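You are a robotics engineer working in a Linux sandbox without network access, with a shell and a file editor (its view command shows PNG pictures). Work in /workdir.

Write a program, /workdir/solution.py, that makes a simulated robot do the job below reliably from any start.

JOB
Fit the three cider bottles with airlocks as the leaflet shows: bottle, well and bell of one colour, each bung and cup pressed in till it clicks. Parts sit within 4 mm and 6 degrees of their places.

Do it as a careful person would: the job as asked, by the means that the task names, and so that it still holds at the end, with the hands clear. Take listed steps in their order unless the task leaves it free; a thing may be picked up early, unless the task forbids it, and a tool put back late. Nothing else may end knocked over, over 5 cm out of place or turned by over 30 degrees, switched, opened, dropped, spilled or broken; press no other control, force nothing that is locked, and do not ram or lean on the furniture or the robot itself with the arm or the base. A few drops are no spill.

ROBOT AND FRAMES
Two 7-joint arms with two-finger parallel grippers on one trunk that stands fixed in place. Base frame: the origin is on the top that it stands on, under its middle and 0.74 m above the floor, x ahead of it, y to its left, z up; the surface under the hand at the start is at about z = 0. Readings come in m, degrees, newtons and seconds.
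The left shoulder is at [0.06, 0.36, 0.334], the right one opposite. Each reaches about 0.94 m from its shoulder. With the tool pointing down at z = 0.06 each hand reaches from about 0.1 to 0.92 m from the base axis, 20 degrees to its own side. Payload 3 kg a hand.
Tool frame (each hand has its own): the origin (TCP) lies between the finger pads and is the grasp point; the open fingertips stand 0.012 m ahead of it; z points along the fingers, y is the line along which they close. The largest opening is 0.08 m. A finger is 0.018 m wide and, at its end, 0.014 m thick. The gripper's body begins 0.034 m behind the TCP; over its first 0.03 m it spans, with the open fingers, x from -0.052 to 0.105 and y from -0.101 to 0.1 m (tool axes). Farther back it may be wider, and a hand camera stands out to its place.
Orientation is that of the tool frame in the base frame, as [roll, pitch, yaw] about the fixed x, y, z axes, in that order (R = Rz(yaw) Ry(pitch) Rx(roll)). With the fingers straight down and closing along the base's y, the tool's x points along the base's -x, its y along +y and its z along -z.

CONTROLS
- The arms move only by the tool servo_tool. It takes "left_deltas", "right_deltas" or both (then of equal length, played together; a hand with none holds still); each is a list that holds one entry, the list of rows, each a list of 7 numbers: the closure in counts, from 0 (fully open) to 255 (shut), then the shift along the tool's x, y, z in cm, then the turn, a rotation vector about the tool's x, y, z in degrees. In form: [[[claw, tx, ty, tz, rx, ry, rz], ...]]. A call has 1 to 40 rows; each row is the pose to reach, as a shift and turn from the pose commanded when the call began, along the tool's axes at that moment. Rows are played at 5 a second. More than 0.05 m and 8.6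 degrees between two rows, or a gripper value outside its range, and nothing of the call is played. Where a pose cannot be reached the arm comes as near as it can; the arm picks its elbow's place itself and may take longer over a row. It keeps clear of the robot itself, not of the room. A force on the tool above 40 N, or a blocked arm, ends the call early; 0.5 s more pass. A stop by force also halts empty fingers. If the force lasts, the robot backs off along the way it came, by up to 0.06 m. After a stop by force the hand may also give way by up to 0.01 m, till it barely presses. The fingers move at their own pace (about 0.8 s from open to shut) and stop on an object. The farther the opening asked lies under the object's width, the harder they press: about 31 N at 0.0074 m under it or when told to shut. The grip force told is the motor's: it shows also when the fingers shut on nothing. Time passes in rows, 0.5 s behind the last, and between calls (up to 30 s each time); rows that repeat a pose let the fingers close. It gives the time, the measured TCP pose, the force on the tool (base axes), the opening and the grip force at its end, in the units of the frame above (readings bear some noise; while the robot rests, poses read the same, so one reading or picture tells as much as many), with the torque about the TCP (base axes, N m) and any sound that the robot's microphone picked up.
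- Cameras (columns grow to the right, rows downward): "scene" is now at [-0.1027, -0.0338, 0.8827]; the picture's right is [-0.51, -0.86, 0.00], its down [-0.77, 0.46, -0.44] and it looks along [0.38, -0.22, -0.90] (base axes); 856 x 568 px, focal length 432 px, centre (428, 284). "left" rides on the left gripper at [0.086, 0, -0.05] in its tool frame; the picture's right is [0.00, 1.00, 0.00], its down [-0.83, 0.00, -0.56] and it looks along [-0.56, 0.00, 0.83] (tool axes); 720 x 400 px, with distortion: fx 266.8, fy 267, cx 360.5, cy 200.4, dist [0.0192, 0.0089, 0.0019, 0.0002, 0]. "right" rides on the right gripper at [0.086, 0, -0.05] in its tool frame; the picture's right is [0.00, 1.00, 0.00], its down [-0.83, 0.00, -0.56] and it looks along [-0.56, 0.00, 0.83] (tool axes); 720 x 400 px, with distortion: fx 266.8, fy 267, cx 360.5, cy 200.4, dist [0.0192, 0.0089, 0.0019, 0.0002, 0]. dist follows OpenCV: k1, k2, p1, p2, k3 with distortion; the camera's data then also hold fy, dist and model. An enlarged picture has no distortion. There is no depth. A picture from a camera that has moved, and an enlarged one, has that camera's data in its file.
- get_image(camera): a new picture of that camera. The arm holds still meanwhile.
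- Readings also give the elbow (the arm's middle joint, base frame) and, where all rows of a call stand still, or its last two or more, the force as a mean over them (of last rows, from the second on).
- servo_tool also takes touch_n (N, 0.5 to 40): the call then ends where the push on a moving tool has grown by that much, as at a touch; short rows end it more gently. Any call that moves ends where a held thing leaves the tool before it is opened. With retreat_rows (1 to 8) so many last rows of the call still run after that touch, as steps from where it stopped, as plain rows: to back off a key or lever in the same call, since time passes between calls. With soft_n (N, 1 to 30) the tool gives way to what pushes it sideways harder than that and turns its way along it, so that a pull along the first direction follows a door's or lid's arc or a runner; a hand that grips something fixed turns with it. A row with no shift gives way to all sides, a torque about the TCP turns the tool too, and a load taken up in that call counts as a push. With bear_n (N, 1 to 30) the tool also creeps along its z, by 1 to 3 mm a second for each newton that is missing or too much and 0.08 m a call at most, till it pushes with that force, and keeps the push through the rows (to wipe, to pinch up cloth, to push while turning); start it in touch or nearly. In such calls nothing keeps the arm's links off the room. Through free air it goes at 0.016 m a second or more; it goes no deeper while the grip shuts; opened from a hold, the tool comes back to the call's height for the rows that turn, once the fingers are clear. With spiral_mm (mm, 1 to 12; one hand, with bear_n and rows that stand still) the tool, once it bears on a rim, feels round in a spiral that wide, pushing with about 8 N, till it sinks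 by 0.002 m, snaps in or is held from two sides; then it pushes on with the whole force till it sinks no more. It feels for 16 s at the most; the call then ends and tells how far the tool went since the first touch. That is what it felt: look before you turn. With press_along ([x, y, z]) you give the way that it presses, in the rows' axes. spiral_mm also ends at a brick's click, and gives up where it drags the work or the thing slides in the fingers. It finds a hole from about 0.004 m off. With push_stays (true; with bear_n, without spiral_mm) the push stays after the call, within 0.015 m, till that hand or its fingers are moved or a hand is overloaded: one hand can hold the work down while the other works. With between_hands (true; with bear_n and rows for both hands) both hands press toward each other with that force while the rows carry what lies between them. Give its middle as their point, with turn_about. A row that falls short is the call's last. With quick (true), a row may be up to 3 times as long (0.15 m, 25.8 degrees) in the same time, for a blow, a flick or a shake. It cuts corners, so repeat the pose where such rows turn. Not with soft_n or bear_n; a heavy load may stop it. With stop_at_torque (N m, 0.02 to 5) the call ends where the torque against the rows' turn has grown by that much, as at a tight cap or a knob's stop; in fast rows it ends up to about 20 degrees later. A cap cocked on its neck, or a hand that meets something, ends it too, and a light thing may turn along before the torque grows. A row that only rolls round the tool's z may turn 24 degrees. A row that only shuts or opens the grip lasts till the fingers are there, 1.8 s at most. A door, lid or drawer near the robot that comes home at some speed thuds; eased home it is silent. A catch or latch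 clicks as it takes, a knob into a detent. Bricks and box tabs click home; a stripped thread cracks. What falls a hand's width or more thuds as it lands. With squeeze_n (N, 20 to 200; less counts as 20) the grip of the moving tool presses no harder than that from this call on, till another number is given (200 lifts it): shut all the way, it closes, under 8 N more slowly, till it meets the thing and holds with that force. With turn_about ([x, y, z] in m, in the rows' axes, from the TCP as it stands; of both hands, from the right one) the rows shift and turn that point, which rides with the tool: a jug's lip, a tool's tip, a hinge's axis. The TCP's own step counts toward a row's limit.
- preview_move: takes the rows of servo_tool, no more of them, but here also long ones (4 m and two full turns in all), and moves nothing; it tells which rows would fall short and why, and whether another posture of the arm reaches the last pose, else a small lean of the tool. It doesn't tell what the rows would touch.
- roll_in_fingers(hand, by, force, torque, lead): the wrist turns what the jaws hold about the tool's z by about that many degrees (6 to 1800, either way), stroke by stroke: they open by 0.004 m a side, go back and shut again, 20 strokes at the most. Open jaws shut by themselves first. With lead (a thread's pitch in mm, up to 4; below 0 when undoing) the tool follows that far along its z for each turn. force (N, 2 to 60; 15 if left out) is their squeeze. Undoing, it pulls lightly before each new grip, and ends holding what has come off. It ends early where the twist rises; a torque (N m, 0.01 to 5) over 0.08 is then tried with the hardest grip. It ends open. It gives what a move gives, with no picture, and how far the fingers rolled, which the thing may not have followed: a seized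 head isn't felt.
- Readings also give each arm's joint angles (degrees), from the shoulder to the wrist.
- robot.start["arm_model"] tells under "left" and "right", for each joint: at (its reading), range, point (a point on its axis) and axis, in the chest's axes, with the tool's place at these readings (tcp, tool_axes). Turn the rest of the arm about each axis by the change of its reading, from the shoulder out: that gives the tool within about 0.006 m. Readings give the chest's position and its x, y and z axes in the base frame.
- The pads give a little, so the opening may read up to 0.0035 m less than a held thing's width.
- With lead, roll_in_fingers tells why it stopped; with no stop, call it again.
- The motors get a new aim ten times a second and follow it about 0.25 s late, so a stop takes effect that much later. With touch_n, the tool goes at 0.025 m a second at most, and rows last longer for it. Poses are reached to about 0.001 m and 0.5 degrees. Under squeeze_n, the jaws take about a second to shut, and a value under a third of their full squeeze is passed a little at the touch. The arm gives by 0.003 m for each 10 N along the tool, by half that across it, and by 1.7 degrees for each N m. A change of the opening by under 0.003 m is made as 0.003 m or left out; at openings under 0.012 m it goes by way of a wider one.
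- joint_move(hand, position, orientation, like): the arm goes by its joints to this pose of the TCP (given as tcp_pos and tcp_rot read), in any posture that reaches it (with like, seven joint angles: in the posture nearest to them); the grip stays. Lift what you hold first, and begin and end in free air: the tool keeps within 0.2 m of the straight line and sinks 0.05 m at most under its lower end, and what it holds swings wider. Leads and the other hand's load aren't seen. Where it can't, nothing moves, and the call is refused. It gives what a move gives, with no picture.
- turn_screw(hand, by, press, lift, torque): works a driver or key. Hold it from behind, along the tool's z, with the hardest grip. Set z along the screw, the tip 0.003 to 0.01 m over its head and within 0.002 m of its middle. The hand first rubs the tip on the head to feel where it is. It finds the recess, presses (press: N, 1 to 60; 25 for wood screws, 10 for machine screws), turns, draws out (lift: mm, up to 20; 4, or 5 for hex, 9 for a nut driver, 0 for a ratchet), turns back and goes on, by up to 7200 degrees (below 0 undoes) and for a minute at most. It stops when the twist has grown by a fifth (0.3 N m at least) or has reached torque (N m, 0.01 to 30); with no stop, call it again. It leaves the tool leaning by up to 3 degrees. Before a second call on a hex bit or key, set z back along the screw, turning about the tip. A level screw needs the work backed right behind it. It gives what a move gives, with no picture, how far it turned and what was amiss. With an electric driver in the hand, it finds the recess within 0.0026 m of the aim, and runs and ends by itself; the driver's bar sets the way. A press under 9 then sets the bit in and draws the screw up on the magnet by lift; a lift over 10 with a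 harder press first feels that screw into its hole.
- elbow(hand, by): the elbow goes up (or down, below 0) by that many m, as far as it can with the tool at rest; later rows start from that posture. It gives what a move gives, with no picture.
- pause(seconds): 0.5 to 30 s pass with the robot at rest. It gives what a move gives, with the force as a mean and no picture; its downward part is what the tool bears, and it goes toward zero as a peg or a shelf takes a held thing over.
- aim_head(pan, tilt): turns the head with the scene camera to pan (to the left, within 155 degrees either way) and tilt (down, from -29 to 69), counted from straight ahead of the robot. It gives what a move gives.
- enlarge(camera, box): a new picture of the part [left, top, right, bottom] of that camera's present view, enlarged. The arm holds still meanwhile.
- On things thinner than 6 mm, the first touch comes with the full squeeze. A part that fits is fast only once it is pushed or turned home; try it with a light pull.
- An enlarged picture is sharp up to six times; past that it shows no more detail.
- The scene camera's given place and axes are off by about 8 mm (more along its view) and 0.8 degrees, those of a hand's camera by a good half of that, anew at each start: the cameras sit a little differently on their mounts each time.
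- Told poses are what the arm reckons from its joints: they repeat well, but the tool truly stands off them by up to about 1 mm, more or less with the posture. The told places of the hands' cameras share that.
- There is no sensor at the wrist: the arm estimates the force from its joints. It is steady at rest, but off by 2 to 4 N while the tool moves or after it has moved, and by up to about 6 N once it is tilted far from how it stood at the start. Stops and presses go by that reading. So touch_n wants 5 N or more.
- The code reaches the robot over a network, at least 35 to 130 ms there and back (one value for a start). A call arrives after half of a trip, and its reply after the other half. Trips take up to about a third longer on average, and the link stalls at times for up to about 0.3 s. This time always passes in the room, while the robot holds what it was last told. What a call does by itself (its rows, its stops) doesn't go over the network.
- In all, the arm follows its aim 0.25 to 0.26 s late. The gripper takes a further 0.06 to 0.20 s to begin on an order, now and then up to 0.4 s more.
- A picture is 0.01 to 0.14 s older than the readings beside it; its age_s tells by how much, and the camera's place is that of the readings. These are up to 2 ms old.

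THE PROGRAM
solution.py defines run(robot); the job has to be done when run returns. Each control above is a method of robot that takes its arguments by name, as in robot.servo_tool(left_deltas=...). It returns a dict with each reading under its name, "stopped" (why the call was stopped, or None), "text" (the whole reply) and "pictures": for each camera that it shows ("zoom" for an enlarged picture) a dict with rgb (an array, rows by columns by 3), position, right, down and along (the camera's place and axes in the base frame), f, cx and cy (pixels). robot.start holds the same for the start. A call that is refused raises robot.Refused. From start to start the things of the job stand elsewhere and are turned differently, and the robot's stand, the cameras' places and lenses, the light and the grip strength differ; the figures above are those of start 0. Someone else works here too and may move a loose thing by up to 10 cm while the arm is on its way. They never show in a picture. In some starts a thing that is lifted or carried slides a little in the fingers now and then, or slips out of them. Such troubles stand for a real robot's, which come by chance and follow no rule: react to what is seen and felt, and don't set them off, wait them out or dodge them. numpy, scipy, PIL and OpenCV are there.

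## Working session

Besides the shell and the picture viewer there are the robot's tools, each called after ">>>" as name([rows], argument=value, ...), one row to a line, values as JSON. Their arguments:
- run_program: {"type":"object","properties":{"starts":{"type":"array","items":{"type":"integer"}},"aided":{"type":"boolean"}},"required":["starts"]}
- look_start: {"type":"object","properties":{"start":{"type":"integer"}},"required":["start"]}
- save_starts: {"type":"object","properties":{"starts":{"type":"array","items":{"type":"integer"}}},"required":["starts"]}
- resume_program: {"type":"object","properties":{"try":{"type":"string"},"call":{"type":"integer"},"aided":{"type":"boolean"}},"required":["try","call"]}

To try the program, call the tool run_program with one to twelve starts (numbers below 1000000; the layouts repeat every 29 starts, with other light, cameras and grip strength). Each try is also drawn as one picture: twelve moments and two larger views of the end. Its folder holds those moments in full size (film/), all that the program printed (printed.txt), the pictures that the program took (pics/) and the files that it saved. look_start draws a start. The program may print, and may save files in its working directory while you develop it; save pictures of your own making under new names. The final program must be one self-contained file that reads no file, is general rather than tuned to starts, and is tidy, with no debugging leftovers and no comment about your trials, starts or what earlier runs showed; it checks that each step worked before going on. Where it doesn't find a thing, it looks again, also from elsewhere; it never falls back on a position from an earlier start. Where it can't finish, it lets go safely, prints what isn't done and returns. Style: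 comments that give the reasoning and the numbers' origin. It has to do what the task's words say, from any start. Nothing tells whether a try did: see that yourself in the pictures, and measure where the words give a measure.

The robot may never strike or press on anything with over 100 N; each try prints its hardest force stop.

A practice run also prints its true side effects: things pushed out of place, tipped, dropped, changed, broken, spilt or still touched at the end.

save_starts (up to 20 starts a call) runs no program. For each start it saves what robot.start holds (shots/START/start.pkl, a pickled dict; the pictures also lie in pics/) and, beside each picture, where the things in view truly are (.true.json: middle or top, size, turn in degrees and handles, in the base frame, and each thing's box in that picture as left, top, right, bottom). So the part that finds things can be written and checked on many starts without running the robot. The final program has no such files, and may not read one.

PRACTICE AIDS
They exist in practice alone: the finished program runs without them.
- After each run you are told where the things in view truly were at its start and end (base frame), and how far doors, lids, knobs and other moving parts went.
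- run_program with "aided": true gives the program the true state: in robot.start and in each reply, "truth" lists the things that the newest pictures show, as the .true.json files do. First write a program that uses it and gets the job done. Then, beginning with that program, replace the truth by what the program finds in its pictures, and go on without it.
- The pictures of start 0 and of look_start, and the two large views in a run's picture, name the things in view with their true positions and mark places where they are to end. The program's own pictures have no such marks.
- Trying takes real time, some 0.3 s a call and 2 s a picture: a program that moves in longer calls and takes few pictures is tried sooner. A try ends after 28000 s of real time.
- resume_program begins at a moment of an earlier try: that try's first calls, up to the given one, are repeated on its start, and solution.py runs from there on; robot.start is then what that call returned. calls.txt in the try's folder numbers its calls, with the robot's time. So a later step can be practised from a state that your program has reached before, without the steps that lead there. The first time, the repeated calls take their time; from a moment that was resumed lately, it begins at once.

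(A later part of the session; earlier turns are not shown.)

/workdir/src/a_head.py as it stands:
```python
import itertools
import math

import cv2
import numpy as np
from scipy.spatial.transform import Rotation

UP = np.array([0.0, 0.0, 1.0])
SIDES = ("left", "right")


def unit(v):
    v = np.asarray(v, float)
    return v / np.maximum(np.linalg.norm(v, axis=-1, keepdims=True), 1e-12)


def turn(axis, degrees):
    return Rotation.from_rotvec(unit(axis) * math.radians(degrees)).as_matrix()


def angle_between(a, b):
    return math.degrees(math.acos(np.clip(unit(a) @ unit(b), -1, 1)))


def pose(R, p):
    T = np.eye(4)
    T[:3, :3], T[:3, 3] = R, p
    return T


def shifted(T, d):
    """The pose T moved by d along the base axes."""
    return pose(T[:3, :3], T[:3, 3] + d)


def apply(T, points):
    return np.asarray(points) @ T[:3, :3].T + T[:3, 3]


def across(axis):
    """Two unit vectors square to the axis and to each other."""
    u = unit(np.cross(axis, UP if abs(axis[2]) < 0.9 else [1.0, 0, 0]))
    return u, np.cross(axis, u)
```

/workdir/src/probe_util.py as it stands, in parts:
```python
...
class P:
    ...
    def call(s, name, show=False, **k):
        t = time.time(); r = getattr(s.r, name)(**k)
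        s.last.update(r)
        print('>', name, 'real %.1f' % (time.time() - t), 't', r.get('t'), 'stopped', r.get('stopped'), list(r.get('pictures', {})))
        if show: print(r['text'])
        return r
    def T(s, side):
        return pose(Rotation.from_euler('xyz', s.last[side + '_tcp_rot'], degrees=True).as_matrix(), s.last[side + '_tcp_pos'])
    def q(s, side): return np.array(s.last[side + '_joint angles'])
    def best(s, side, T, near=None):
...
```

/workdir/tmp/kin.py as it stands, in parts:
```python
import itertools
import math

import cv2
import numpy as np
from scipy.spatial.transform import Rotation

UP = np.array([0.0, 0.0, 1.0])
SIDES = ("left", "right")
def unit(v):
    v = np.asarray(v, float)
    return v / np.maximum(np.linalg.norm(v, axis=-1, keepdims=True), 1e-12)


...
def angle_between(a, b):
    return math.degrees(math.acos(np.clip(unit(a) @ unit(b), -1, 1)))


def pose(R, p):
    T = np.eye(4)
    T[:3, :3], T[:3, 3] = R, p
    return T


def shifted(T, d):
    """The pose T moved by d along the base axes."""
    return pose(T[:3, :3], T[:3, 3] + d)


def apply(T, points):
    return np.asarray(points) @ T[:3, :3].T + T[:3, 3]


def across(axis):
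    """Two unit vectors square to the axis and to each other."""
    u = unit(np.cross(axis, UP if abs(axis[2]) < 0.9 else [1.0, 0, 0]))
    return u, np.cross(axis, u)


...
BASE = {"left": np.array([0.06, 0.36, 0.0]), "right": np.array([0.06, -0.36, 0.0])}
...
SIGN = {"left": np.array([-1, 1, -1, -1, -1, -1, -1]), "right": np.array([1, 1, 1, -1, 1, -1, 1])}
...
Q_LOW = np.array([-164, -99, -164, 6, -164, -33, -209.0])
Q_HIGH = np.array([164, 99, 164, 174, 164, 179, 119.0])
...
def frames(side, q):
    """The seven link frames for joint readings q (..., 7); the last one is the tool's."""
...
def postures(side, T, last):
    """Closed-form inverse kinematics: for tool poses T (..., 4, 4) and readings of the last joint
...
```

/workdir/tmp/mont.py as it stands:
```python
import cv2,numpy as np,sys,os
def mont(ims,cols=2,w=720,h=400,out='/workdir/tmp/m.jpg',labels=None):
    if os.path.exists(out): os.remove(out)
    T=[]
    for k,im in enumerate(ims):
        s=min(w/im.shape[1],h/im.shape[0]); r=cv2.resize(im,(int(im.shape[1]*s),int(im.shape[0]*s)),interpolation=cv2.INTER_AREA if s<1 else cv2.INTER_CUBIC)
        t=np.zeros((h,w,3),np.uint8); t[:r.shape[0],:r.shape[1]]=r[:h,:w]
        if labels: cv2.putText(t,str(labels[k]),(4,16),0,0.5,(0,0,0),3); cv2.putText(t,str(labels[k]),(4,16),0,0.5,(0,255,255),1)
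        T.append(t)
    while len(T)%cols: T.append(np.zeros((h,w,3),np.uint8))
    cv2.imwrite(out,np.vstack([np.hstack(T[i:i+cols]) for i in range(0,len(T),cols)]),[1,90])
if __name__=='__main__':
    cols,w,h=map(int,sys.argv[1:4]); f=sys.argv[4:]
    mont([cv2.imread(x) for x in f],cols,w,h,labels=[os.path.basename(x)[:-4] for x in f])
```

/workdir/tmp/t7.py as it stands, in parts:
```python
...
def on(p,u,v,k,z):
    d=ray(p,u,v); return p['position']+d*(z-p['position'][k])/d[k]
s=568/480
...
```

View /workdir/tmp/m.jpg

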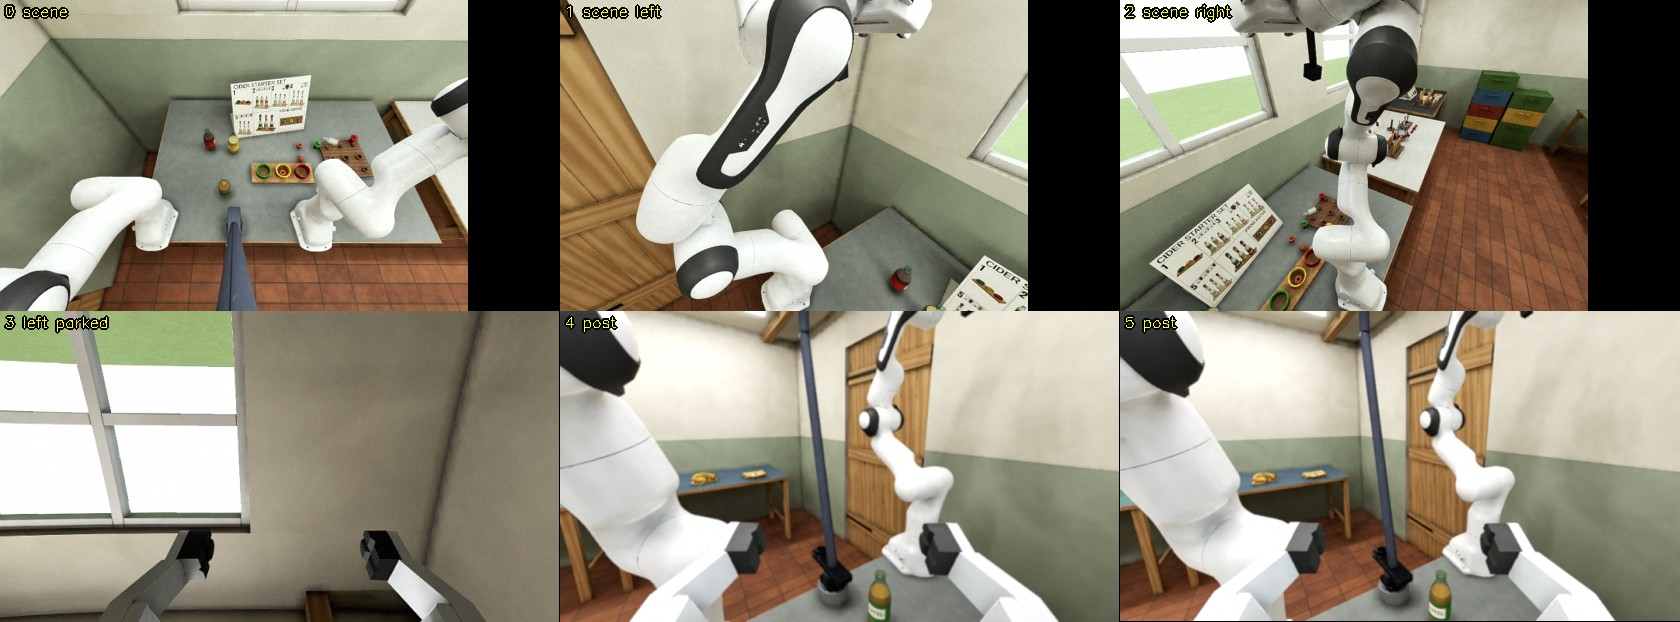

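```bash
cd /workdir
cat > src/c_things.py <<'E'
# ---------------------------------------------------------------- shapes
class Solid:
    """A solid that is given by a plane outline in mm; distances to the outline are kept in a table."""

    def __init__(self, outline, cell):
        self.outline, self.cell = np.array(outline, float) / 1000, cell
        self.low, self.high = self.outline.min(0) - 0.03, self.outline.max(0) + 0.03
        axes = [np.arange(a, b + cell, cell) for a, b in zip(self.low, self.high)]
        p = np.stack(np.meshgrid(*axes, indexing="ij"), -1)
        distance, inside = np.full(p.shape[:2], np.inf), np.zeros(p.shape[:2], bool)
        for a, b in zip(self.outline, np.roll(self.outline, -1, 0)):
            if a[1] != b[1]:
                crossing = a[0] + (p[..., 1] - a[1]) * (b[0] - a[0]) / (b[1] - a[1])
                inside ^= ((a[1] > p[..., 1]) != (b[1] > p[..., 1])) & (p[..., 0] < crossing)
            if a[0] or b[0]:
                t = np.clip((p - a) @ (b - a) / ((b - a) @ (b - a)), 0, 1)
                distance = np.minimum(distance, np.linalg.norm(p - a - t[..., None] * (b - a), axis=-1))
        self.table = np.where(inside, -distance, distance)

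    def plane_distance(self, u, v):
        p = np.stack([u, v], -1)
        near = np.clip(p, self.low, self.high)
        index = np.rint((near - self.low) / self.cell).astype(int)
        d = self.table[index[..., 0], index[..., 1]]
        return np.where(d > 0, np.sqrt(d ** 2 + ((p - near) ** 2).sum(-1)), d)


class Lathe(Solid):
    """An outline (radius, height), run anticlockwise and turned about z."""

    def __init__(self, outline, cell=0.0004):
        super().__init__(outline, cell)
        r, (h0, h1) = self.outline[:, 0].max(), (self.outline[:, 1].min(), self.outline[:, 1].max())
        self.box = np.array([[-r, -r, h0], [r, r, h1]])

    def distance(self, p):
        return self.plane_distance(np.hypot(p[..., 0], p[..., 1]), p[..., 2])

    def edges(self, eye, spacing):
        """Points and tangents on the lines that a picture from the eye may show: the rings at the
        outline's corners, and the two limbs of each cone between them."""
        points, tangents = [], []
        before, after = np.roll(self.outline, 1, 0), np.roll(self.outline, -1, 0)
        for last, (r, h), (r2, h2) in zip(before, self.outline, after):
            if r > 0 and (r2, h2) != (r, h) and angle_between([r, h] - last, [r2 - r, h2 - h]) > 25:
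                a = np.linspace(0, 2 * np.pi, max(8, int(2 * np.pi * r / spacing)), endpoint=False)
                points.append(np.stack([r * np.cos(a), r * np.sin(a), np.full_like(a, h)], 1))
                tangents.append(np.stack([-np.sin(a), np.cos(a), 0 * a], 1))
            if h2 > h and r > 0:
                cosine = (r + (eye[2] - h) * (r2 - r) / (h2 - h)) / max(math.hypot(eye[0], eye[1]), 1e-6)
                count = int(round(math.hypot(r2 - r, h2 - h) / spacing))
                for way in (1, -1) if abs(cosine) < 0.97 and count else ():
                    a = math.atan2(eye[1], eye[0]) + way * math.acos(cosine)
                    start = np.array([r * math.cos(a), r * math.sin(a), h])
                    line = np.array([r2 * math.cos(a), r2 * math.sin(a), h2]) - start
                    points.append(start + (np.arange(count)[:, None] + 0.5) / count * line)
                    tangents.append(np.tile(unit(line), (count, 1)))
        return np.concatenate(points), np.concatenate(tangents)


class Prism(Solid):
    """An outline (x, z), drawn out along y to the given length in mm."""

    def __init__(self, outline, length):
        super().__init__(outline, 0.001)
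        self.half = length / 2000
        (x0, z0), (x1, z1) = self.outline.min(0), self.outline.max(0)
        self.box = np.array([[x0, -self.half, z0], [x1, self.half, z1]])

    def distance(self, p):
        a, b = self.plane_distance(p[..., 0], p[..., 2]), np.abs(p[..., 1]) - self.half
        return np.hypot(np.maximum(a, 0), np.maximum(b, 0)) + np.minimum(np.maximum(a, b), 0)

    def edges(self, eye, spacing):
        points, tangents = [], []
        for (x, z), (x2, z2) in zip(self.outline, np.roll(self.outline, -1, 0)):
            for y, end in ((-self.half, (x2, -self.half, z2)), (self.half, (x2, self.half, z2)),
                           (-self.half, (x, self.half, z))):
                line = np.subtract(end, (x, y, z))
                count = int(np.linalg.norm(line) / spacing / 2)
                points.append((x, y, z) + (np.arange(count)[:, None] + 0.5) / max(count, 1) * line)
                tangents.append(np.tile(unit(line), (count, 1)))
        return np.concatenate(points), np.concatenate(tangents)


def slab(width, length, height):
    return Prism([(-width / 2, 0), (width / 2, 0), (width / 2, height), (-width / 2, height)], length)


def tube(inner, outer, height):
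    return Lathe([(inner, 0), (outer, 0), (outer, height), (inner, height)])


def at(solid, x=0.0, y=0.0, z=0.0):
    return solid, np.array([x, y, z])


# Sizes in mm, measured in close-up pictures. A part's z runs from its foot to its top, as it is fitted.
WELL = Lathe([(30.5, 0), (38.5, 0), (38.5, 26), (34, 26), (30.5, 21)])
WELL_PITCH, RACK_TOP, BOARD_TOP = 0.1, 0.016, 0.015
SOCKETS = ((-0.07, tube(13, 18, 16)), (0.0, tube(10, 15, 16)), (0.07, tube(5, 10, 16)))
SOLIDS = {
    "bottle": [at(Lathe([(0, 0), (26, 0), (28.5, 5), (28.5, 103), (26, 118), (13, 148), (13, 158), (14.3, 160),
                         (14.3, 166), (13, 168), (0, 168)])), at(tube(28, 29, 51), z=0.049)],
    "bung": [at(Lathe([(4.7, 0), (7.3, 0), (9, 4), (9, 15), (15.5, 15), (15.5, 32), (6.2, 32), (4.7, 29)]))],
    "cup": [at(Lathe([(0, 0), (2.8, 0), (4.3, 3), (4.3, 15), (8.7, 15), (8.7, 23), (18.7, 31), (18.7, 77),
                      (16.5, 77), (16.5, 33), (0, 33)]))],
    "bell": [at(Lathe([(10, 0), (12, 0), (12, 22), (15.5, 28), (15.5, 36), (20.5, 36), (20.5, 40), (9, 40),
                       (9, 56), (0, 56), (0, 34), (10, 34)]))],
    "rack": [at(slab(110, 320, 16))] + [at(WELL, y=k * WELL_PITCH, z=RACK_TOP) for k in (-1, 0, 1)],
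    "board": [at(slab(230, 230, 15))] + [at(s, x, y, BOARD_TOP) for x, s in SOCKETS for y in (-0.07, 0, 0.07)],
    "leaflet": [at(Prism([(-96, 0), (96, 0), (0, 265)], 420))],
    "foot": [at(Prism([(-155, 0), (75, 0), (75, 18), (-155, 18)], 190)),
             at(Prism([(-155, 0), (0, 0), (0, 140), (-60, 140), (-155, 85)], 150)),
             at(Lathe([(0, 0), (80, 0), (58, 140), (58, 270), (0, 270)], 0.002))],
}
COLOURS = ("green", "yellow", "red")


class Thing:
    """Something on the table: its kind, its colour if that matters, and the pose T of its foot."""

    def __init__(self, kind, T, colour=None):
        self.kind, self.T, self.colour, self.solids = kind, T, colour, SOLIDS[kind]
        corners = np.concatenate([solid.box + offset for solid, offset in self.solids])
        self.middle, self.size = (corners.min(0) + corners.max(0)) / 2, np.ptp(corners, axis=0)
        self.radius = np.linalg.norm(self.size) / 2

    def __str__(self):
        return f"{self.colour} {self.kind}" if self.colour else self.kind

    @property
    def centre(self):
        return apply(self.T, self.middle)

    @property
    def axis(self):
        return unit(self.T[:3, 2])

    def moved(self, T):
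        return Thing(self.kind, T, self.colour)

    def distance(self, points):
        p = apply(np.linalg.inv(self.T), points)
        return np.min([solid.distance(p - offset) for solid, offset in self.solids], 0)


class Balls:
    """An obstacle made of spheres (x, y, z, radius)."""
    kind = "robot"

    def __init__(self, balls):
        self.balls = np.asarray(balls, float)
        self.centre = self.balls[:, :3].mean(0)
        self.radius = (np.linalg.norm(self.balls[:, :3] - self.centre, axis=1) + self.balls[:, 3]).max()

    def distance(self, points):
        return (cdist(points, self.balls[:, :3]) - self.balls[:, 3]).min(1)


def chain(start, end, count):
    return np.linspace(start, end, count).tolist()


# Spheres (x, y, z, radius) that cover the first six links, each in its link's frame.
LINK_BALLS = [
    [(0, -0.07, 0, 0.062), (0, -0.04, -0.06, 0.06), (0, 0, -0.13, 0.06)],
    [(0, 0, 0.07, 0.062), (0, -0.06, 0.04, 0.06), (0, -0.12, 0.01, 0.06), (0, -0.18, 0, 0.058)],
    [(0, 0, -0.08, 0.058), (0.04, 0.03, -0.035, 0.058), (0.0825, 0.058, 0, 0.056)],
    [(0, 0, 0.058, 0.056), (-0.04, 0.04, 0.03, 0.058), (-0.0825, 0.09, 0, 0.058)],
    [(0, 0, -0.23, 0.058), (0, 0.045, -0.18, 0.048), (0, 0.075, -0.135, 0.036), (0, 0.088, -0.09, 0.034),
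     (0, 0.09, -0.045, 0.04), (0, 0.082, 0, 0.052)],
    [(0, 0, 0, 0.056), (0.045, 0.01, 0, 0.052), (0.088, 0.036, 0, 0.048), (0.088, -0.015, 0, 0.048)],
]
ARM_BALLS = np.concatenate(LINK_BALLS)
ARM_LINK = np.repeat(np.arange(6), [len(balls) for balls in LINK_BALLS])
# The gripper in tool axes: body, flange, the box opposite the camera, the camera and its stalk.
PALM_BALLS = np.array(
    chain((0, -0.085, -0.053, 0.02), (0, 0.085, -0.053, 0.02), 9)
    + chain((0, -0.075, -0.08, 0.029), (0, 0.075, -0.08, 0.029), 5)
    + [(0, 0, -0.135, 0.048), (0, -0.062, -0.13, 0.03)]
    + [(-0.043, y, z, 0.011) for y in (-0.008, 0.008) for z in (-0.052, -0.08)]
    + [(0.091, 0, -0.066, 0.026), (0.06, 0, -0.085, 0.014), (0.04, 0, -0.098, 0.014)])
# One finger, with y counted from its pad: 18 mm wide, 15 mm thick at the tip, 27 mm at the root.
FINGER_BALLS = np.array(
    [(x, y, z, 0.003) for x in (-0.0058, 0, 0.0058) for y in (0.003, 0.012) for z in (0.009, 0.001, -0.007)]
    + [(0, 0.012, -0.017, 0.011), (0, 0.016, -0.028, 0.012)])
PAD = 0.003  # the pads' middle lies this far ahead of the TCP
# The post of the head, with its foot and bracket, and the head.
POST = Balls([(0, 0, 0.03, 0.052), (0.02, 0, 0.09, 0.045), (0.065, 0, 0.105, 0.035), (-0.11, 0, 0.88, 0.1)]
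             + chain((-0.03, 0, 0.1, 0.045), (-0.15, 0, 0.83, 0.045), 14))
FEET = {side: Thing("foot", pose(np.eye(3), BASE[side])) for side in SIDES}


def hand_balls(opening, load=None):
    """The hand's spheres in tool axes; load is a Thing whose pose is given in those axes."""
    finger = FINGER_BALLS + [0, opening / 2, 0, 0]
    balls = [PALM_BALLS, finger, finger * [1, -1, 1, 1]]
    if load is not None:
        r, height = load.size[0] / 2, load.size[2]
        heights = np.linspace(r * 0.6, height - r * 0.6, 2 + int(height / r))
        balls.append(np.c_[apply(load.T, np.outer(heights, UP)), np.full(len(heights), r * 1.15)])
    return np.concatenate(balls)


def carried(T, points):
    """Points (n, 3) taken along by each of the poses T (..., 4, 4)."""
    return points @ np.swapaxes(T[..., :3, :3], -1, -2) + T[..., None, :3, 3]


def arm_centres(F):
    """The centres of ARM_BALLS for link frames F."""
    return np.concatenate([carried(F[..., i, :, :], ARM_BALLS[ARM_LINK == i, :3]) for i in range(6)], -2)


def body_balls(side, q, hand):
    """All spheres of one arm and its hand, in the base frame."""
    F = frames(side, q)
    return np.concatenate([np.c_[arm_centres(F), ARM_BALLS[:, 3]], np.c_[apply(F[6], hand[:, :3]), hand[:, 3]]])


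E
python3 - <<'E'
s=open('/workdir/src/a_head.py').read()
s=s.replace("from scipy.spatial.transform","from scipy.sparse.csgraph import dijkstra\nfrom scipy.spatial.distance import cdist\nfrom scipy.spatial.transform")
open('/workdir/src/a_head.py','w').write(s)
E
cat src/a_head.py src/b_kin.py src/c_things.py > tmp/kin.py
cat > tmp/t9.py <<'E'
import sys; sys.path.insert(0,'/workdir/tmp')
from kin import *
from mont import mont
import pickle
def proj(p, X):
    d = np.asarray(X) - p['position']; z = d @ p['along']
    return np.stack([p['cx'] + p['f'] * (d @ p['right']) / z, p['cy'] + p['f'] * (d @ p['down']) / z], -1), z
ims=[]
for s in (0,16,26,4):
    S=pickle.load(open(f'/workdir/shots/{s}/start.pkl','rb')); p=S['pictures']['scene']
    im=np.ascontiguousarray(p['rgb'][:,:,::-1]); m=np.zeros(im.shape[:2],np.uint8)
    B=np.concatenate([body_balls(k,S[k+'_joint angles'],hand_balls(0.08)) for k in SIDES]+[POST.balls[np.r_[0:3,4:14]]])
    uv,z=proj(p,B[:,:3])
    for (u,v),zz,r in zip(uv,z,B[:,3]):
        if zz>0.1:
            c=B[list(z).index(zz),:3]; d=unit(c-p['position']); a,b=across(d); t=np.linspace(0,6.28,24)[:,None]
            cv2.fillConvexPoly(m,proj(p,c+r*(a*np.cos(t)+b*np.sin(t)))[0].round().astype(np.int32),255)
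    cv2.drawContours(im,cv2.findContours(m,cv2.RETR_LIST,cv2.CHAIN_APPROX_NONE)[0],-1,(0,255,0),1)
    for k in SIDES:
        for so,off in FEET[k].solids:
            P,_=so.edges(p['position']-BASE[k],0.003)
            for u,v in proj(p,P+off+BASE[k])[0]: cv2.circle(im,(int(u),int(v)),0,(255,0,255))
    ims.append(im)
mont(ims,2,856,568)
# servo null space
def jac(side,q):
    F=frames(side,q); z=F[:,:3,2]*SIGN[side][:,None]; return np.r_[np.cross(z,F[6,:3,3]-F[:,:3,3]).T,z.T]
def sim(side,q,T):
    q=np.array(q,float); T0=frames(side,q)[6]; rv=Rotation.from_matrix(T[:3,:3]@T0[:3,:3].T).as_rotvec()
    for s in np.linspace(0,1,30)[1:]:
        G=pose(Rotation.from_rotvec(rv*s).as_matrix()@T0[:3,:3],T0[:3,3]+s*(T[:3,3]-T0[:3,3]))
        for _ in range(2):
            C=frames(side,q)[6]; e=np.r_[G[:3,3]-C[:3,3],Rotation.from_matrix(G[:3,:3]@C[:3,:3].T).as_rotvec()]
            q+=np.degrees(np.linalg.pinv(jac(side,q))@e)
    return q
np.set_printoptions(precision=1,suppress=True)
for side,a,b in [('left',[12,-24.9,-4.2,134.6,-1.8,70.1,8.7],[2.5,-35.3,-15.4,154.9,-10.2,59.8,-5.1]),('left',[2.5,-35.3,-15.4,154.9,-10.2,59.8,-5.1],[3.5,-14.5,-19.1,164.9,-9.6,29.2,-6.2]),
  ('left',[3.1,-37.6,-14.4,148.9,-9.4,68.5,-4.9],[24.1,-36.9,27.3,143.7,16.7,70.9,40.9]),('left',[24.1,-36.9,27.3,143.7,16.7,70.9,40.9],[21.4,-15.5,37.4,160,17.5,33.6,43.2]),
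  ('right',[32.7,-22.6,7.7,155.1,105.4,77.5,46.2],[31.8,-0.9,7.7,155.3,108.1,81.9,24.1]),('right',[47.9,-38.9,6.4,160.7,4.6,58.1,-60.7],[11.2,-10.9,76.2,173.8,50,13.8,-73])]:
    print(sim(side,a,frames(side,b)[6]),np.array(b))
E
python3 tmp/t9.py
```

```text
[  2.9 -35.4 -15.8 154.9 -10.5  59.8  -4.9] [  2.5 -35.3 -15.4 154.9 -10.2  59.8  -5.1]
[  4.  -14.5 -19.7 164.9  -9.9  29.2  -6. ] [  3.5 -14.5 -19.1 164.9  -9.6  29.2  -6.2]
[ 23.9 -37.   27.5 143.7  16.8  70.9  40.8] [ 24.1 -36.9  27.3 143.7  16.7  70.9  40.9]
[ 21.1 -15.6  37.7 160.   17.7  33.6  43.1] [ 21.4 -15.5  37.4 160.   17.5  33.6  43.2]
[ 31.9  -0.9   7.6 155.3 108.1  81.9  24.1] [ 31.8  -0.9   7.7 155.3 108.1  81.9  24.1]
[ 56.   -5.5  19.5 177.1  12.    8.4 -47.4] [ 11.2 -10.9  76.2 173.8  50.   13.8 -73. ]
```

View /workdir/tmp/m.jpg

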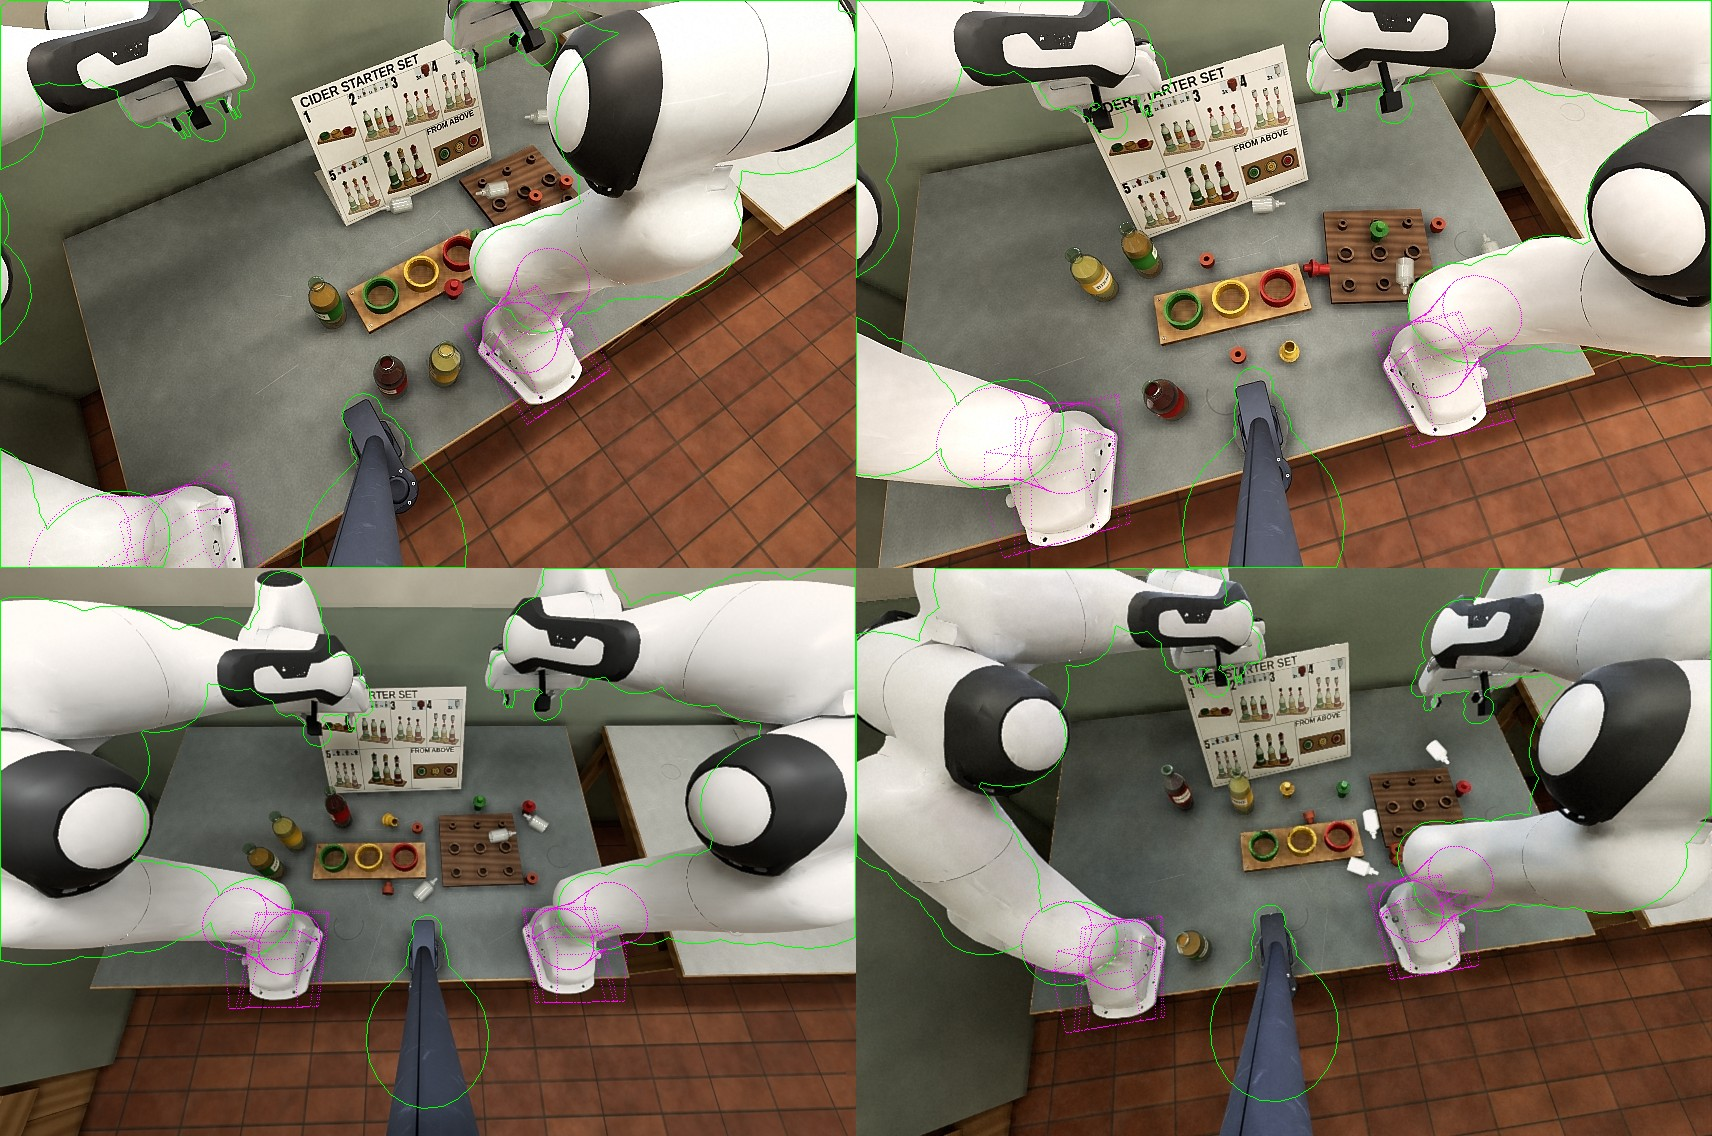

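```bash
cd /workdir; df -h . | tail -1; ls runs/011_start1/pics | head -12; cat runs/011_start1/pics/*003*.json | head -c 900; echo; head -5 runs/011_start1/calls.txt | cut -c1-250; du -sh runs/011_start1/*
python3 - <<'E'
import pickle,cv2,glob,numpy as np
S=pickle.load(open('runs/011_start1/shots.pkl','rb'))
F=sorted(glob.glob('runs/011_start1/pics/*.png')); print(F)
for f in F:
    im=cv2.imread(f)[:,:,::-1]
    for i,p in enumerate(S):
        if p['rgb'].shape==im.shape and np.abs(p['rgb'].astype(int)-im).mean()<1: print(f,i,np.abs(p['rgb'].astype(int)-im).max())
E
```

```text
/dev/vda        252G  1.7G   80G   3% /
000_left.json
000_left.png
000_right.json
000_right.png
000_scene.json
000_scene.png
014_left.json
014_left.png
019_left.json
019_left.png
020_zoom.json
020_zoom.png

1 2.4 s servo_tool
2 4.9 s servo_tool
3 6.8 s servo_tool
4 8.2 s servo_tool
5 9.6 s servo_tool
4.0K	runs/011_start1/calls.txt
3.3M	runs/011_start1/film
1.6M	runs/011_start1/film.png
11M	runs/011_start1/pics
16K	runs/011_start1/printed.txt
13M	runs/011_start1/shots.pkl
12K	runs/011_start1/solution.py
['runs/011_start1/pics/000_left.png', 'runs/011_start1/pics/000_right.png', 'runs/011_start1/pics/000_scene.png', 'runs/011_start1/pics/014_left.png', 'runs/011_start1/pics/019_left.png', 'runs/011_start1/pics/020_zoom.png', 'runs/011_start1/pics/023_scene.png', 'runs/011_start1/pics/025_scene.png', 'runs/011_start1/pics/032_right.png', 'runs/011_start1/pics/033_zoom.png', 'runs/011_start1/pics/048_zoom.png', 'runs/011_start1/pics/055_scene.png', 'runs/011_start1/pics/059_right.png', 'runs/011_start1/pics/065_zoom.png', 'runs/011_start1/pics/069_right.png', 'runs/011_start1/pics/070_zoom.png', 'runs/011_start1/pics/071_scene.png', 'runs/011_start1/pics/072_zoom.png', 'runs/011_start1/pics/089_zoom.png',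 'runs/011_start1/pics/094_scene.png']
runs/011_start1/pics/014_left.png 0 0
runs/011_start1/pics/019_left.png 1 0
runs/011_start1/pics/020_zoom.png 2 0
runs/011_start1/pics/032_right.png 3 0
runs/011_start1/pics/033_zoom.png 4 0
runs/011_start1/pics/048_zoom.png 5 0
runs/011_start1/pics/059_right.png 6 0
runs/011_start1/pics/065_zoom.png 7 0
runs/011_start1/pics/069_right.png 8 0
runs/011_start1/pics/070_zoom.png 9 0
runs/011_start1/pics/071_scene.png 10 0
runs/011_start1/pics/072_zoom.png 11 0
runs/011_start1/pics/089_zoom.png 12 0cat: 'runs/011_start1/pics/*003*.json': No such file or directory
```

```bash
cd /workdir; python3 - <<'E'
s=open('src/c_things.py').read()
s=s.replace("""    [(0, 0, -0.08, 0.058), (0.04, 0.03, -0.035, 0.058), (0.0825, 0.058, 0, 0.056)],
    [(0, 0, 0.058, 0.056), (-0.04, 0.04, 0.03, 0.058), (-0.0825, 0.09, 0, 0.058)],
    [(0, 0, -0.23, 0.058), (0, 0.045, -0.18, 0.048), (0, 0.075, -0.135, 0.036), (0, 0.088, -0.09, 0.034),
     (0, 0.09, -0.045, 0.04), (0, 0.082, 0, 0.052)],""","""    [(0, 0, -0.08, 0.062), (0.04, 0.03, -0.035, 0.062), (0.0825, 0.058, 0, 0.06)],
    [(0, 0, 0.058, 0.06), (-0.04, 0.04, 0.03, 0.062), (-0.0825, 0.09, 0, 0.062)],
    [(0, 0, -0.23, 0.062), (0, 0.04, -0.18, 0.055), (0, 0.07, -0.135, 0.043), (0, 0.085, -0.09, 0.038),
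     (0, 0.088, -0.045, 0.043), (0, 0.082, 0, 0.053)],""")
s=s.replace("chain((-0.03, 0, 0.1, 0.045), (-0.15, 0, 0.83, 0.045), 14))","chain((-0.03, 0, 0.1, 0.045), (-0.15, 0, 0.83, 0.036), 16))")
s=s.replace("""        self.radius = np.linalg.norm(self.size) / 2
""","""        self.radius = np.linalg.norm(self.size) / 2
        self.berth = BERTHS.get(kind, 0.0)
""")
s=s.replace('''COLOURS = ("green", "yellow", "red")
''','''COLOURS = ("green", "yellow", "red")
# Extra room kept round what a touch would topple, and round the robot, whose own guard stops the arm early.
BERTHS = {"leaflet": 0.012, "bottle": 0.008, "foot": 0.008}
''')
s=s.replace('''    kind = "robot"
''','''    berth = BERTHS["foot"]
''')
open('src/c_things.py','w').write(s)
s=open('src/a_head.py').read()
s=s.replace("import math\n","import math\nfrom collections import namedtuple\n")
s=s.replace('''def pose(R, p):
    T = np.eye(4)
    T[:3, :3], T[:3, 3] = R, p
    return T
''','''def pose(R, p):
    T = np.zeros(np.broadcast_shapes(np.shape(R)[:-2], np.shape(p)[:-1]) + (4, 4))
    T[..., :3, :3], T[..., :3, 3], T[..., 3, 3] = R, p, 1
    return T
''').replace('''    return pose(T[:3, :3], T[:3, 3] + d)''','''    return pose(T[..., :3, :3], T[..., :3, 3] + d)''')
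open('src/a_head.py','w').write(s)
E
cat > src/d_plan.py <<'E'
# ---------------------------------------------------------------- planning
HOME = np.array([0, -20, 0, 130, 0, 65, -45.0])  # elbow up, fingers down, the last joint at mid range
SPAN = np.array([90, 70, 90, 120, 90, 90, 150.0])  # how far from HOME a joint begins to look contorted
PACE = np.array([1, 1, 1, 1, 1, 1, 0.6])  # the last joint swings little, so its travel counts less
PARKED = np.array([0, -60, 0, 100, 0, 70, 0.0])  # leaning back, with the hand 0.9 m above the table
FAR = 0.06  # gaps wider than this are all alike
TRANSIT_GAP = 0.03  # kept on the way, since the arm follows a planned posture only to within some degrees


def shortfall(value, least, ample):
    """A cost that is 0 from ample on, grows to 1 at least, and is infinite below that."""
    with np.errstate(invalid="ignore"):
        return np.where(value >= least, np.clip((ample - value) / (ample - least), 0, 1) ** 2, np.inf)


def travel(a, b):
    return np.abs((a - b) * PACE).max(-1)


def posture_cost(q):
    """Keeps joints off their limits, and the arm from stretching out or folding the hand onto the forearm."""
    margin = np.minimum(q - np.maximum(Q_LOW, [-180, -180, -180, 25, -180, -180, -220]),
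                        np.minimum(Q_HIGH, [180, 180, 180, 180, 180, 160, 180]) - q)
    cost = 2 * shortfall(margin, 2.5, 14).sum(-1) + 0.25 * (((q - HOME) / SPAN) ** 2).sum(-1)
    return np.where(np.isnan(cost), np.inf, cost)


def slide(side, q, shift, steps=8):
    """The postures (steps, n, 7) through which servo_tool takes q (n, 7) when it shifts the tool in a
    straight line: it uses the least joint motion."""
    F = frames(side, q)
    start, path = F[:, 6], []
    for step in range(1, steps + 1):
        axes = F[..., :3, 2] * SIGN[side][:, None]
        J = np.concatenate([np.cross(axes, F[:, 6:, :3, 3] - F[..., :3, 3]), axes], -1)
        twist = 0.5 * np.cross(F[:, 6, :3, :3], start[:, :3, :3], axis=1).sum(-1)
        error = np.concatenate([start[:, :3, 3] + shift * step / steps - F[:, 6, :3, 3], twist], -1)
        gain = np.linalg.solve(np.swapaxes(J, 1, 2) @ J + 1e-5 * np.eye(6), error[..., None])
        q = q + np.degrees(J @ gain)[..., 0]
        F = frames(side, q)
        path.append(q)
    path = np.array(path)
    path[:, np.linalg.norm(start[:, :3, 3] + shift - F[:, 6, :3, 3], axis=1) > 0.006] = np.nan
    return path


class Scope:
    """What one arm can do among the obstacles, short of the walls at x and y = walls."""

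    def __init__(self, side, obstacles, walls):
        self.side, self.obstacles, self.walls = side, obstacles, walls

    def without(self, *things):
        return Scope(self.side, [o for o in self.obstacles if o not in things], self.walls)

    def gap(self, centres, radii):
        """The least distance to any obstacle of each set of spheres (..., n, 3)."""
        p, r = centres.reshape(-1, 3), np.broadcast_to(radii, centres.shape[:-1]).ravel()
        gap = np.minimum(np.minimum(p[:, 2], (self.walls - p[:, :2]).min(1)) - r, FAR)
        square = (p ** 2).sum(1)
        for thing in self.obstacles:
            c = thing.centre
            near = np.flatnonzero(square - 2 * (p @ c) + c @ c < (thing.radius + FAR + r) ** 2)
            if len(near):
                gap[near] = np.minimum(gap[near], thing.distance(p[near]) - r[near] - thing.berth)
        return gap.reshape(centres.shape[:-1]).min(-1)

    def hand_gap(self, T, hand):
        return self.gap(carried(T, hand[:, :3]), hand[:, 3])

    def arm_gap(self, q):
        """The least distance of the links to the obstacles, and of the wrist and palm to the own arm."""
        F = frames(self.side, q)
        links, radii = arm_centres(F), ARM_BALLS[:, 3]
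        palm, palm_radii = carried(F[..., 6, :, :], PALM_BALLS[WIDEST, :3]), PALM_BALLS[WIDEST, 3]
        gap = self.gap(links[..., ARM_LINK >= 2, :], radii[ARM_LINK >= 2])
        for a, ra, near, slack in ((palm, palm_radii, ARM_LINK <= 1, 0.0), (palm, palm_radii, ARM_LINK == 4, 0.015),
                                   (links[..., ARM_LINK >= 4, :], radii[ARM_LINK >= 4], ARM_LINK <= 1, 0.015)):
            d = np.linalg.norm(a[..., None, :] - links[..., None, near, :], axis=-1) - ra[:, None] - radii[near]
            gap = np.minimum(gap, d.min((-1, -2)) + slack)
        return gap

    def arm_cost(self, q):
        cost = posture_cost(q)
        fine = np.isfinite(cost)
        if fine.any():
            cost[fine] += 2 * shortfall(self.arm_gap(q[fine]), 0.008, 0.045)
        return cost

    def reach(self, T, shifts=(), keep=2):
        """The best postures for the tool poses T (n, 4, 4) from which the tool can also make each of the
        straight shifts (n, 3). Returns the index of the pose, the cost, and the posture at the pose and at
        the end of each shift."""
        q = postures(self.side, T[:, None], np.arange(-200, 115, 9.0)).reshape(len(T), -1, 7)
        cost = posture_cost(q)
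        best = np.argsort(cost, 1)[:, :14]
        q = np.take_along_axis(q, best[..., None], 1)
        cost = self.arm_cost(q)
        best = np.argsort(cost, 1)[:, :keep]
        index, rank = np.nonzero(np.isfinite(np.take_along_axis(cost, best, 1)))
        q, cost = q[index, best[index, rank]], cost[index, best[index, rank]]
        ends = [q]
        for shift in shifts:
            path = slide(self.side, q, np.broadcast_to(shift, (len(T), 3))[index])
            cost = np.maximum(cost, self.arm_cost(path[1::2]).max(0))
            ends.append(path[-1])
        fine = np.isfinite(cost)
        return index[fine], cost[fine], np.array(ends)[:, fine]

    def route(self, start, goal, hand, upright=None):
        """Postures that lead from start to goal by straight lines of the joints, or None. The tool-axes
        direction upright, if given, stays within 15 degrees of the vertical."""
        def gaps(q):
            T = frames(self.side, q)[..., 6, :, :]
            gap = np.minimum(self.arm_gap(q), self.hand_gap(T, hand))
            return gap if upright is None else np.where(T[..., 2, :3] @ upright > math.cos(0.26), gap, -1)

        start_gap, goal_gap = gaps(np.array([start, goal]))

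        def free(a, b):
            q = np.linspace(a, b, 2 + int(travel(a, b) / 2.5))
            # Near both ends the gap is what it is, and has to widen by a millimetre in two degrees.
            need = np.minimum(start_gap + 0.0005 * travel(q, start), goal_gap + 0.0005 * travel(q, goal))
            return (gaps(q) >= np.minimum(need - 0.002, TRANSIT_GAP)).all()

        if free(start, goal):
            return [goal]
        rng = np.random.default_rng(0)
        for count in (60, 300):
            nodes = self.stepping_stones(start, goal, count, rng)
            nodes = np.concatenate([[start, goal], nodes[gaps(nodes) >= TRANSIT_GAP]])
            # Edges are checked only once they lie on the shortest way; each stop costs like 20 degrees.
            length = cdist(nodes * PACE, nodes * PACE) ** 1.2 + 20 ** 1.2
            length[0, 1], checked = np.inf, set()
            for _ in range(150):
                far, before = dijkstra(length, indices=0, return_predecessors=True)
                if np.isinf(far[1]):
                    break
                way = [1]
                while way[0]:
                    way.insert(0, before[way[0]])
                for i, j in zip(way, way[1:]):
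                    if (i, j) not in checked and not free(nodes[i], nodes[j]):
                        length[i, j] = length[j, i] = np.inf
                        break
                    checked.add((i, j))
                else:
                    return list(nodes[way[1:]])
        return None

    def stepping_stones(self, start, goal, count, rng):
        """Postures to go by: raised from both ends, raised from the line between them, and strewn about it."""
        ends = np.repeat([start, goal], 6, 0)
        raised = slide(self.side, ends, np.outer(np.tile(np.arange(1, 7) * 0.05, 2), UP))[-1]
        between = start + rng.random((count, 1)) * (goal - start)
        strewn = between + rng.random((count, 1)) * (HOME - between) * 0.6 + rng.normal(0, 14, (count, 7))
        T = frames(self.side, np.where(rng.random((count, 1)) < 0.5, start, goal))[:, 6]
        spun = Rotation.from_rotvec(np.outer(rng.normal(0, 1.0, count), UP)).as_matrix() @ T[:, :3, :3]
        places = frames(self.side, between)[:, 6, :3, 3] + rng.normal(0, 0.07, (count, 3))
        places[:, 2] = rng.uniform(0.3, 0.55, count)
        q = postures(self.side, pose(spun, places)[:, None], np.arange(-200, 115, 9.0)).reshape(count, -1, 7)
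        level = q[np.arange(count), np.argmin(posture_cost(q) + np.nan_to_num(travel(q, between[:, None])) / 60, 1)]
        nodes = np.concatenate([raised, strewn, level])
        return nodes[np.isfinite(posture_cost(nodes))]


E
python3 - <<'E'
s=open('/workdir/src/c_things.py').read()
s=s.replace("# One finger, with y","WIDEST = [0, 8, 9, 13, 15, 20]  # those that stand out far enough to meet the own arm\n# One finger, with y")
open('/workdir/src/c_things.py','w').write(s)
E
cat src/a_head.py src/b_kin.py src/c_things.py src/d_plan.py > tmp/kin.py; python3 - <<'E'
import sys; sys.path.insert(0,'/workdir/tmp')
import time; t=time.time()
from kin import *
print(time.time()-t); print(PALM_BALLS[WIDEST])
sc=Scope('left',[POST,*FEET.values(),Balls(body_balls('right',PARKED,hand_balls(0.08)))],np.array([0.74,1.0]))
for q in (HOME,PARKED,[3.5,-14.5,-19.1,164.9,-9.6,29.2,-6.2],[-55,-20.5,147.5,162.5,90.2,10.8,-107],[36.8,53.1,-98.1,61.3,-39.2,163.1,-70.1],[31.8,-0.9,7.7,155.3,108.1,81.9,24.1]): print(sc.arm_gap(np.array([q],float)),sc.arm_cost(np.array([q],float)))
E
```

```text
1.1531338691711426
[[ 0.    -0.085 -0.053  0.02 ]
 [ 0.     0.085 -0.053  0.02 ]
 [ 0.    -0.075 -0.08   0.029]
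 [ 0.     0.075 -0.08   0.029]
 [ 0.    -0.062 -0.13   0.03 ]
 [ 0.091  0.    -0.066  0.026]]
[0.06] [0.]
[0.06] [0.12052926]
[0.06] [0.45655556]
[0.02250558] [2.00143722]
[0.03344651] [inf]
[0.06] [0.48530202]
```

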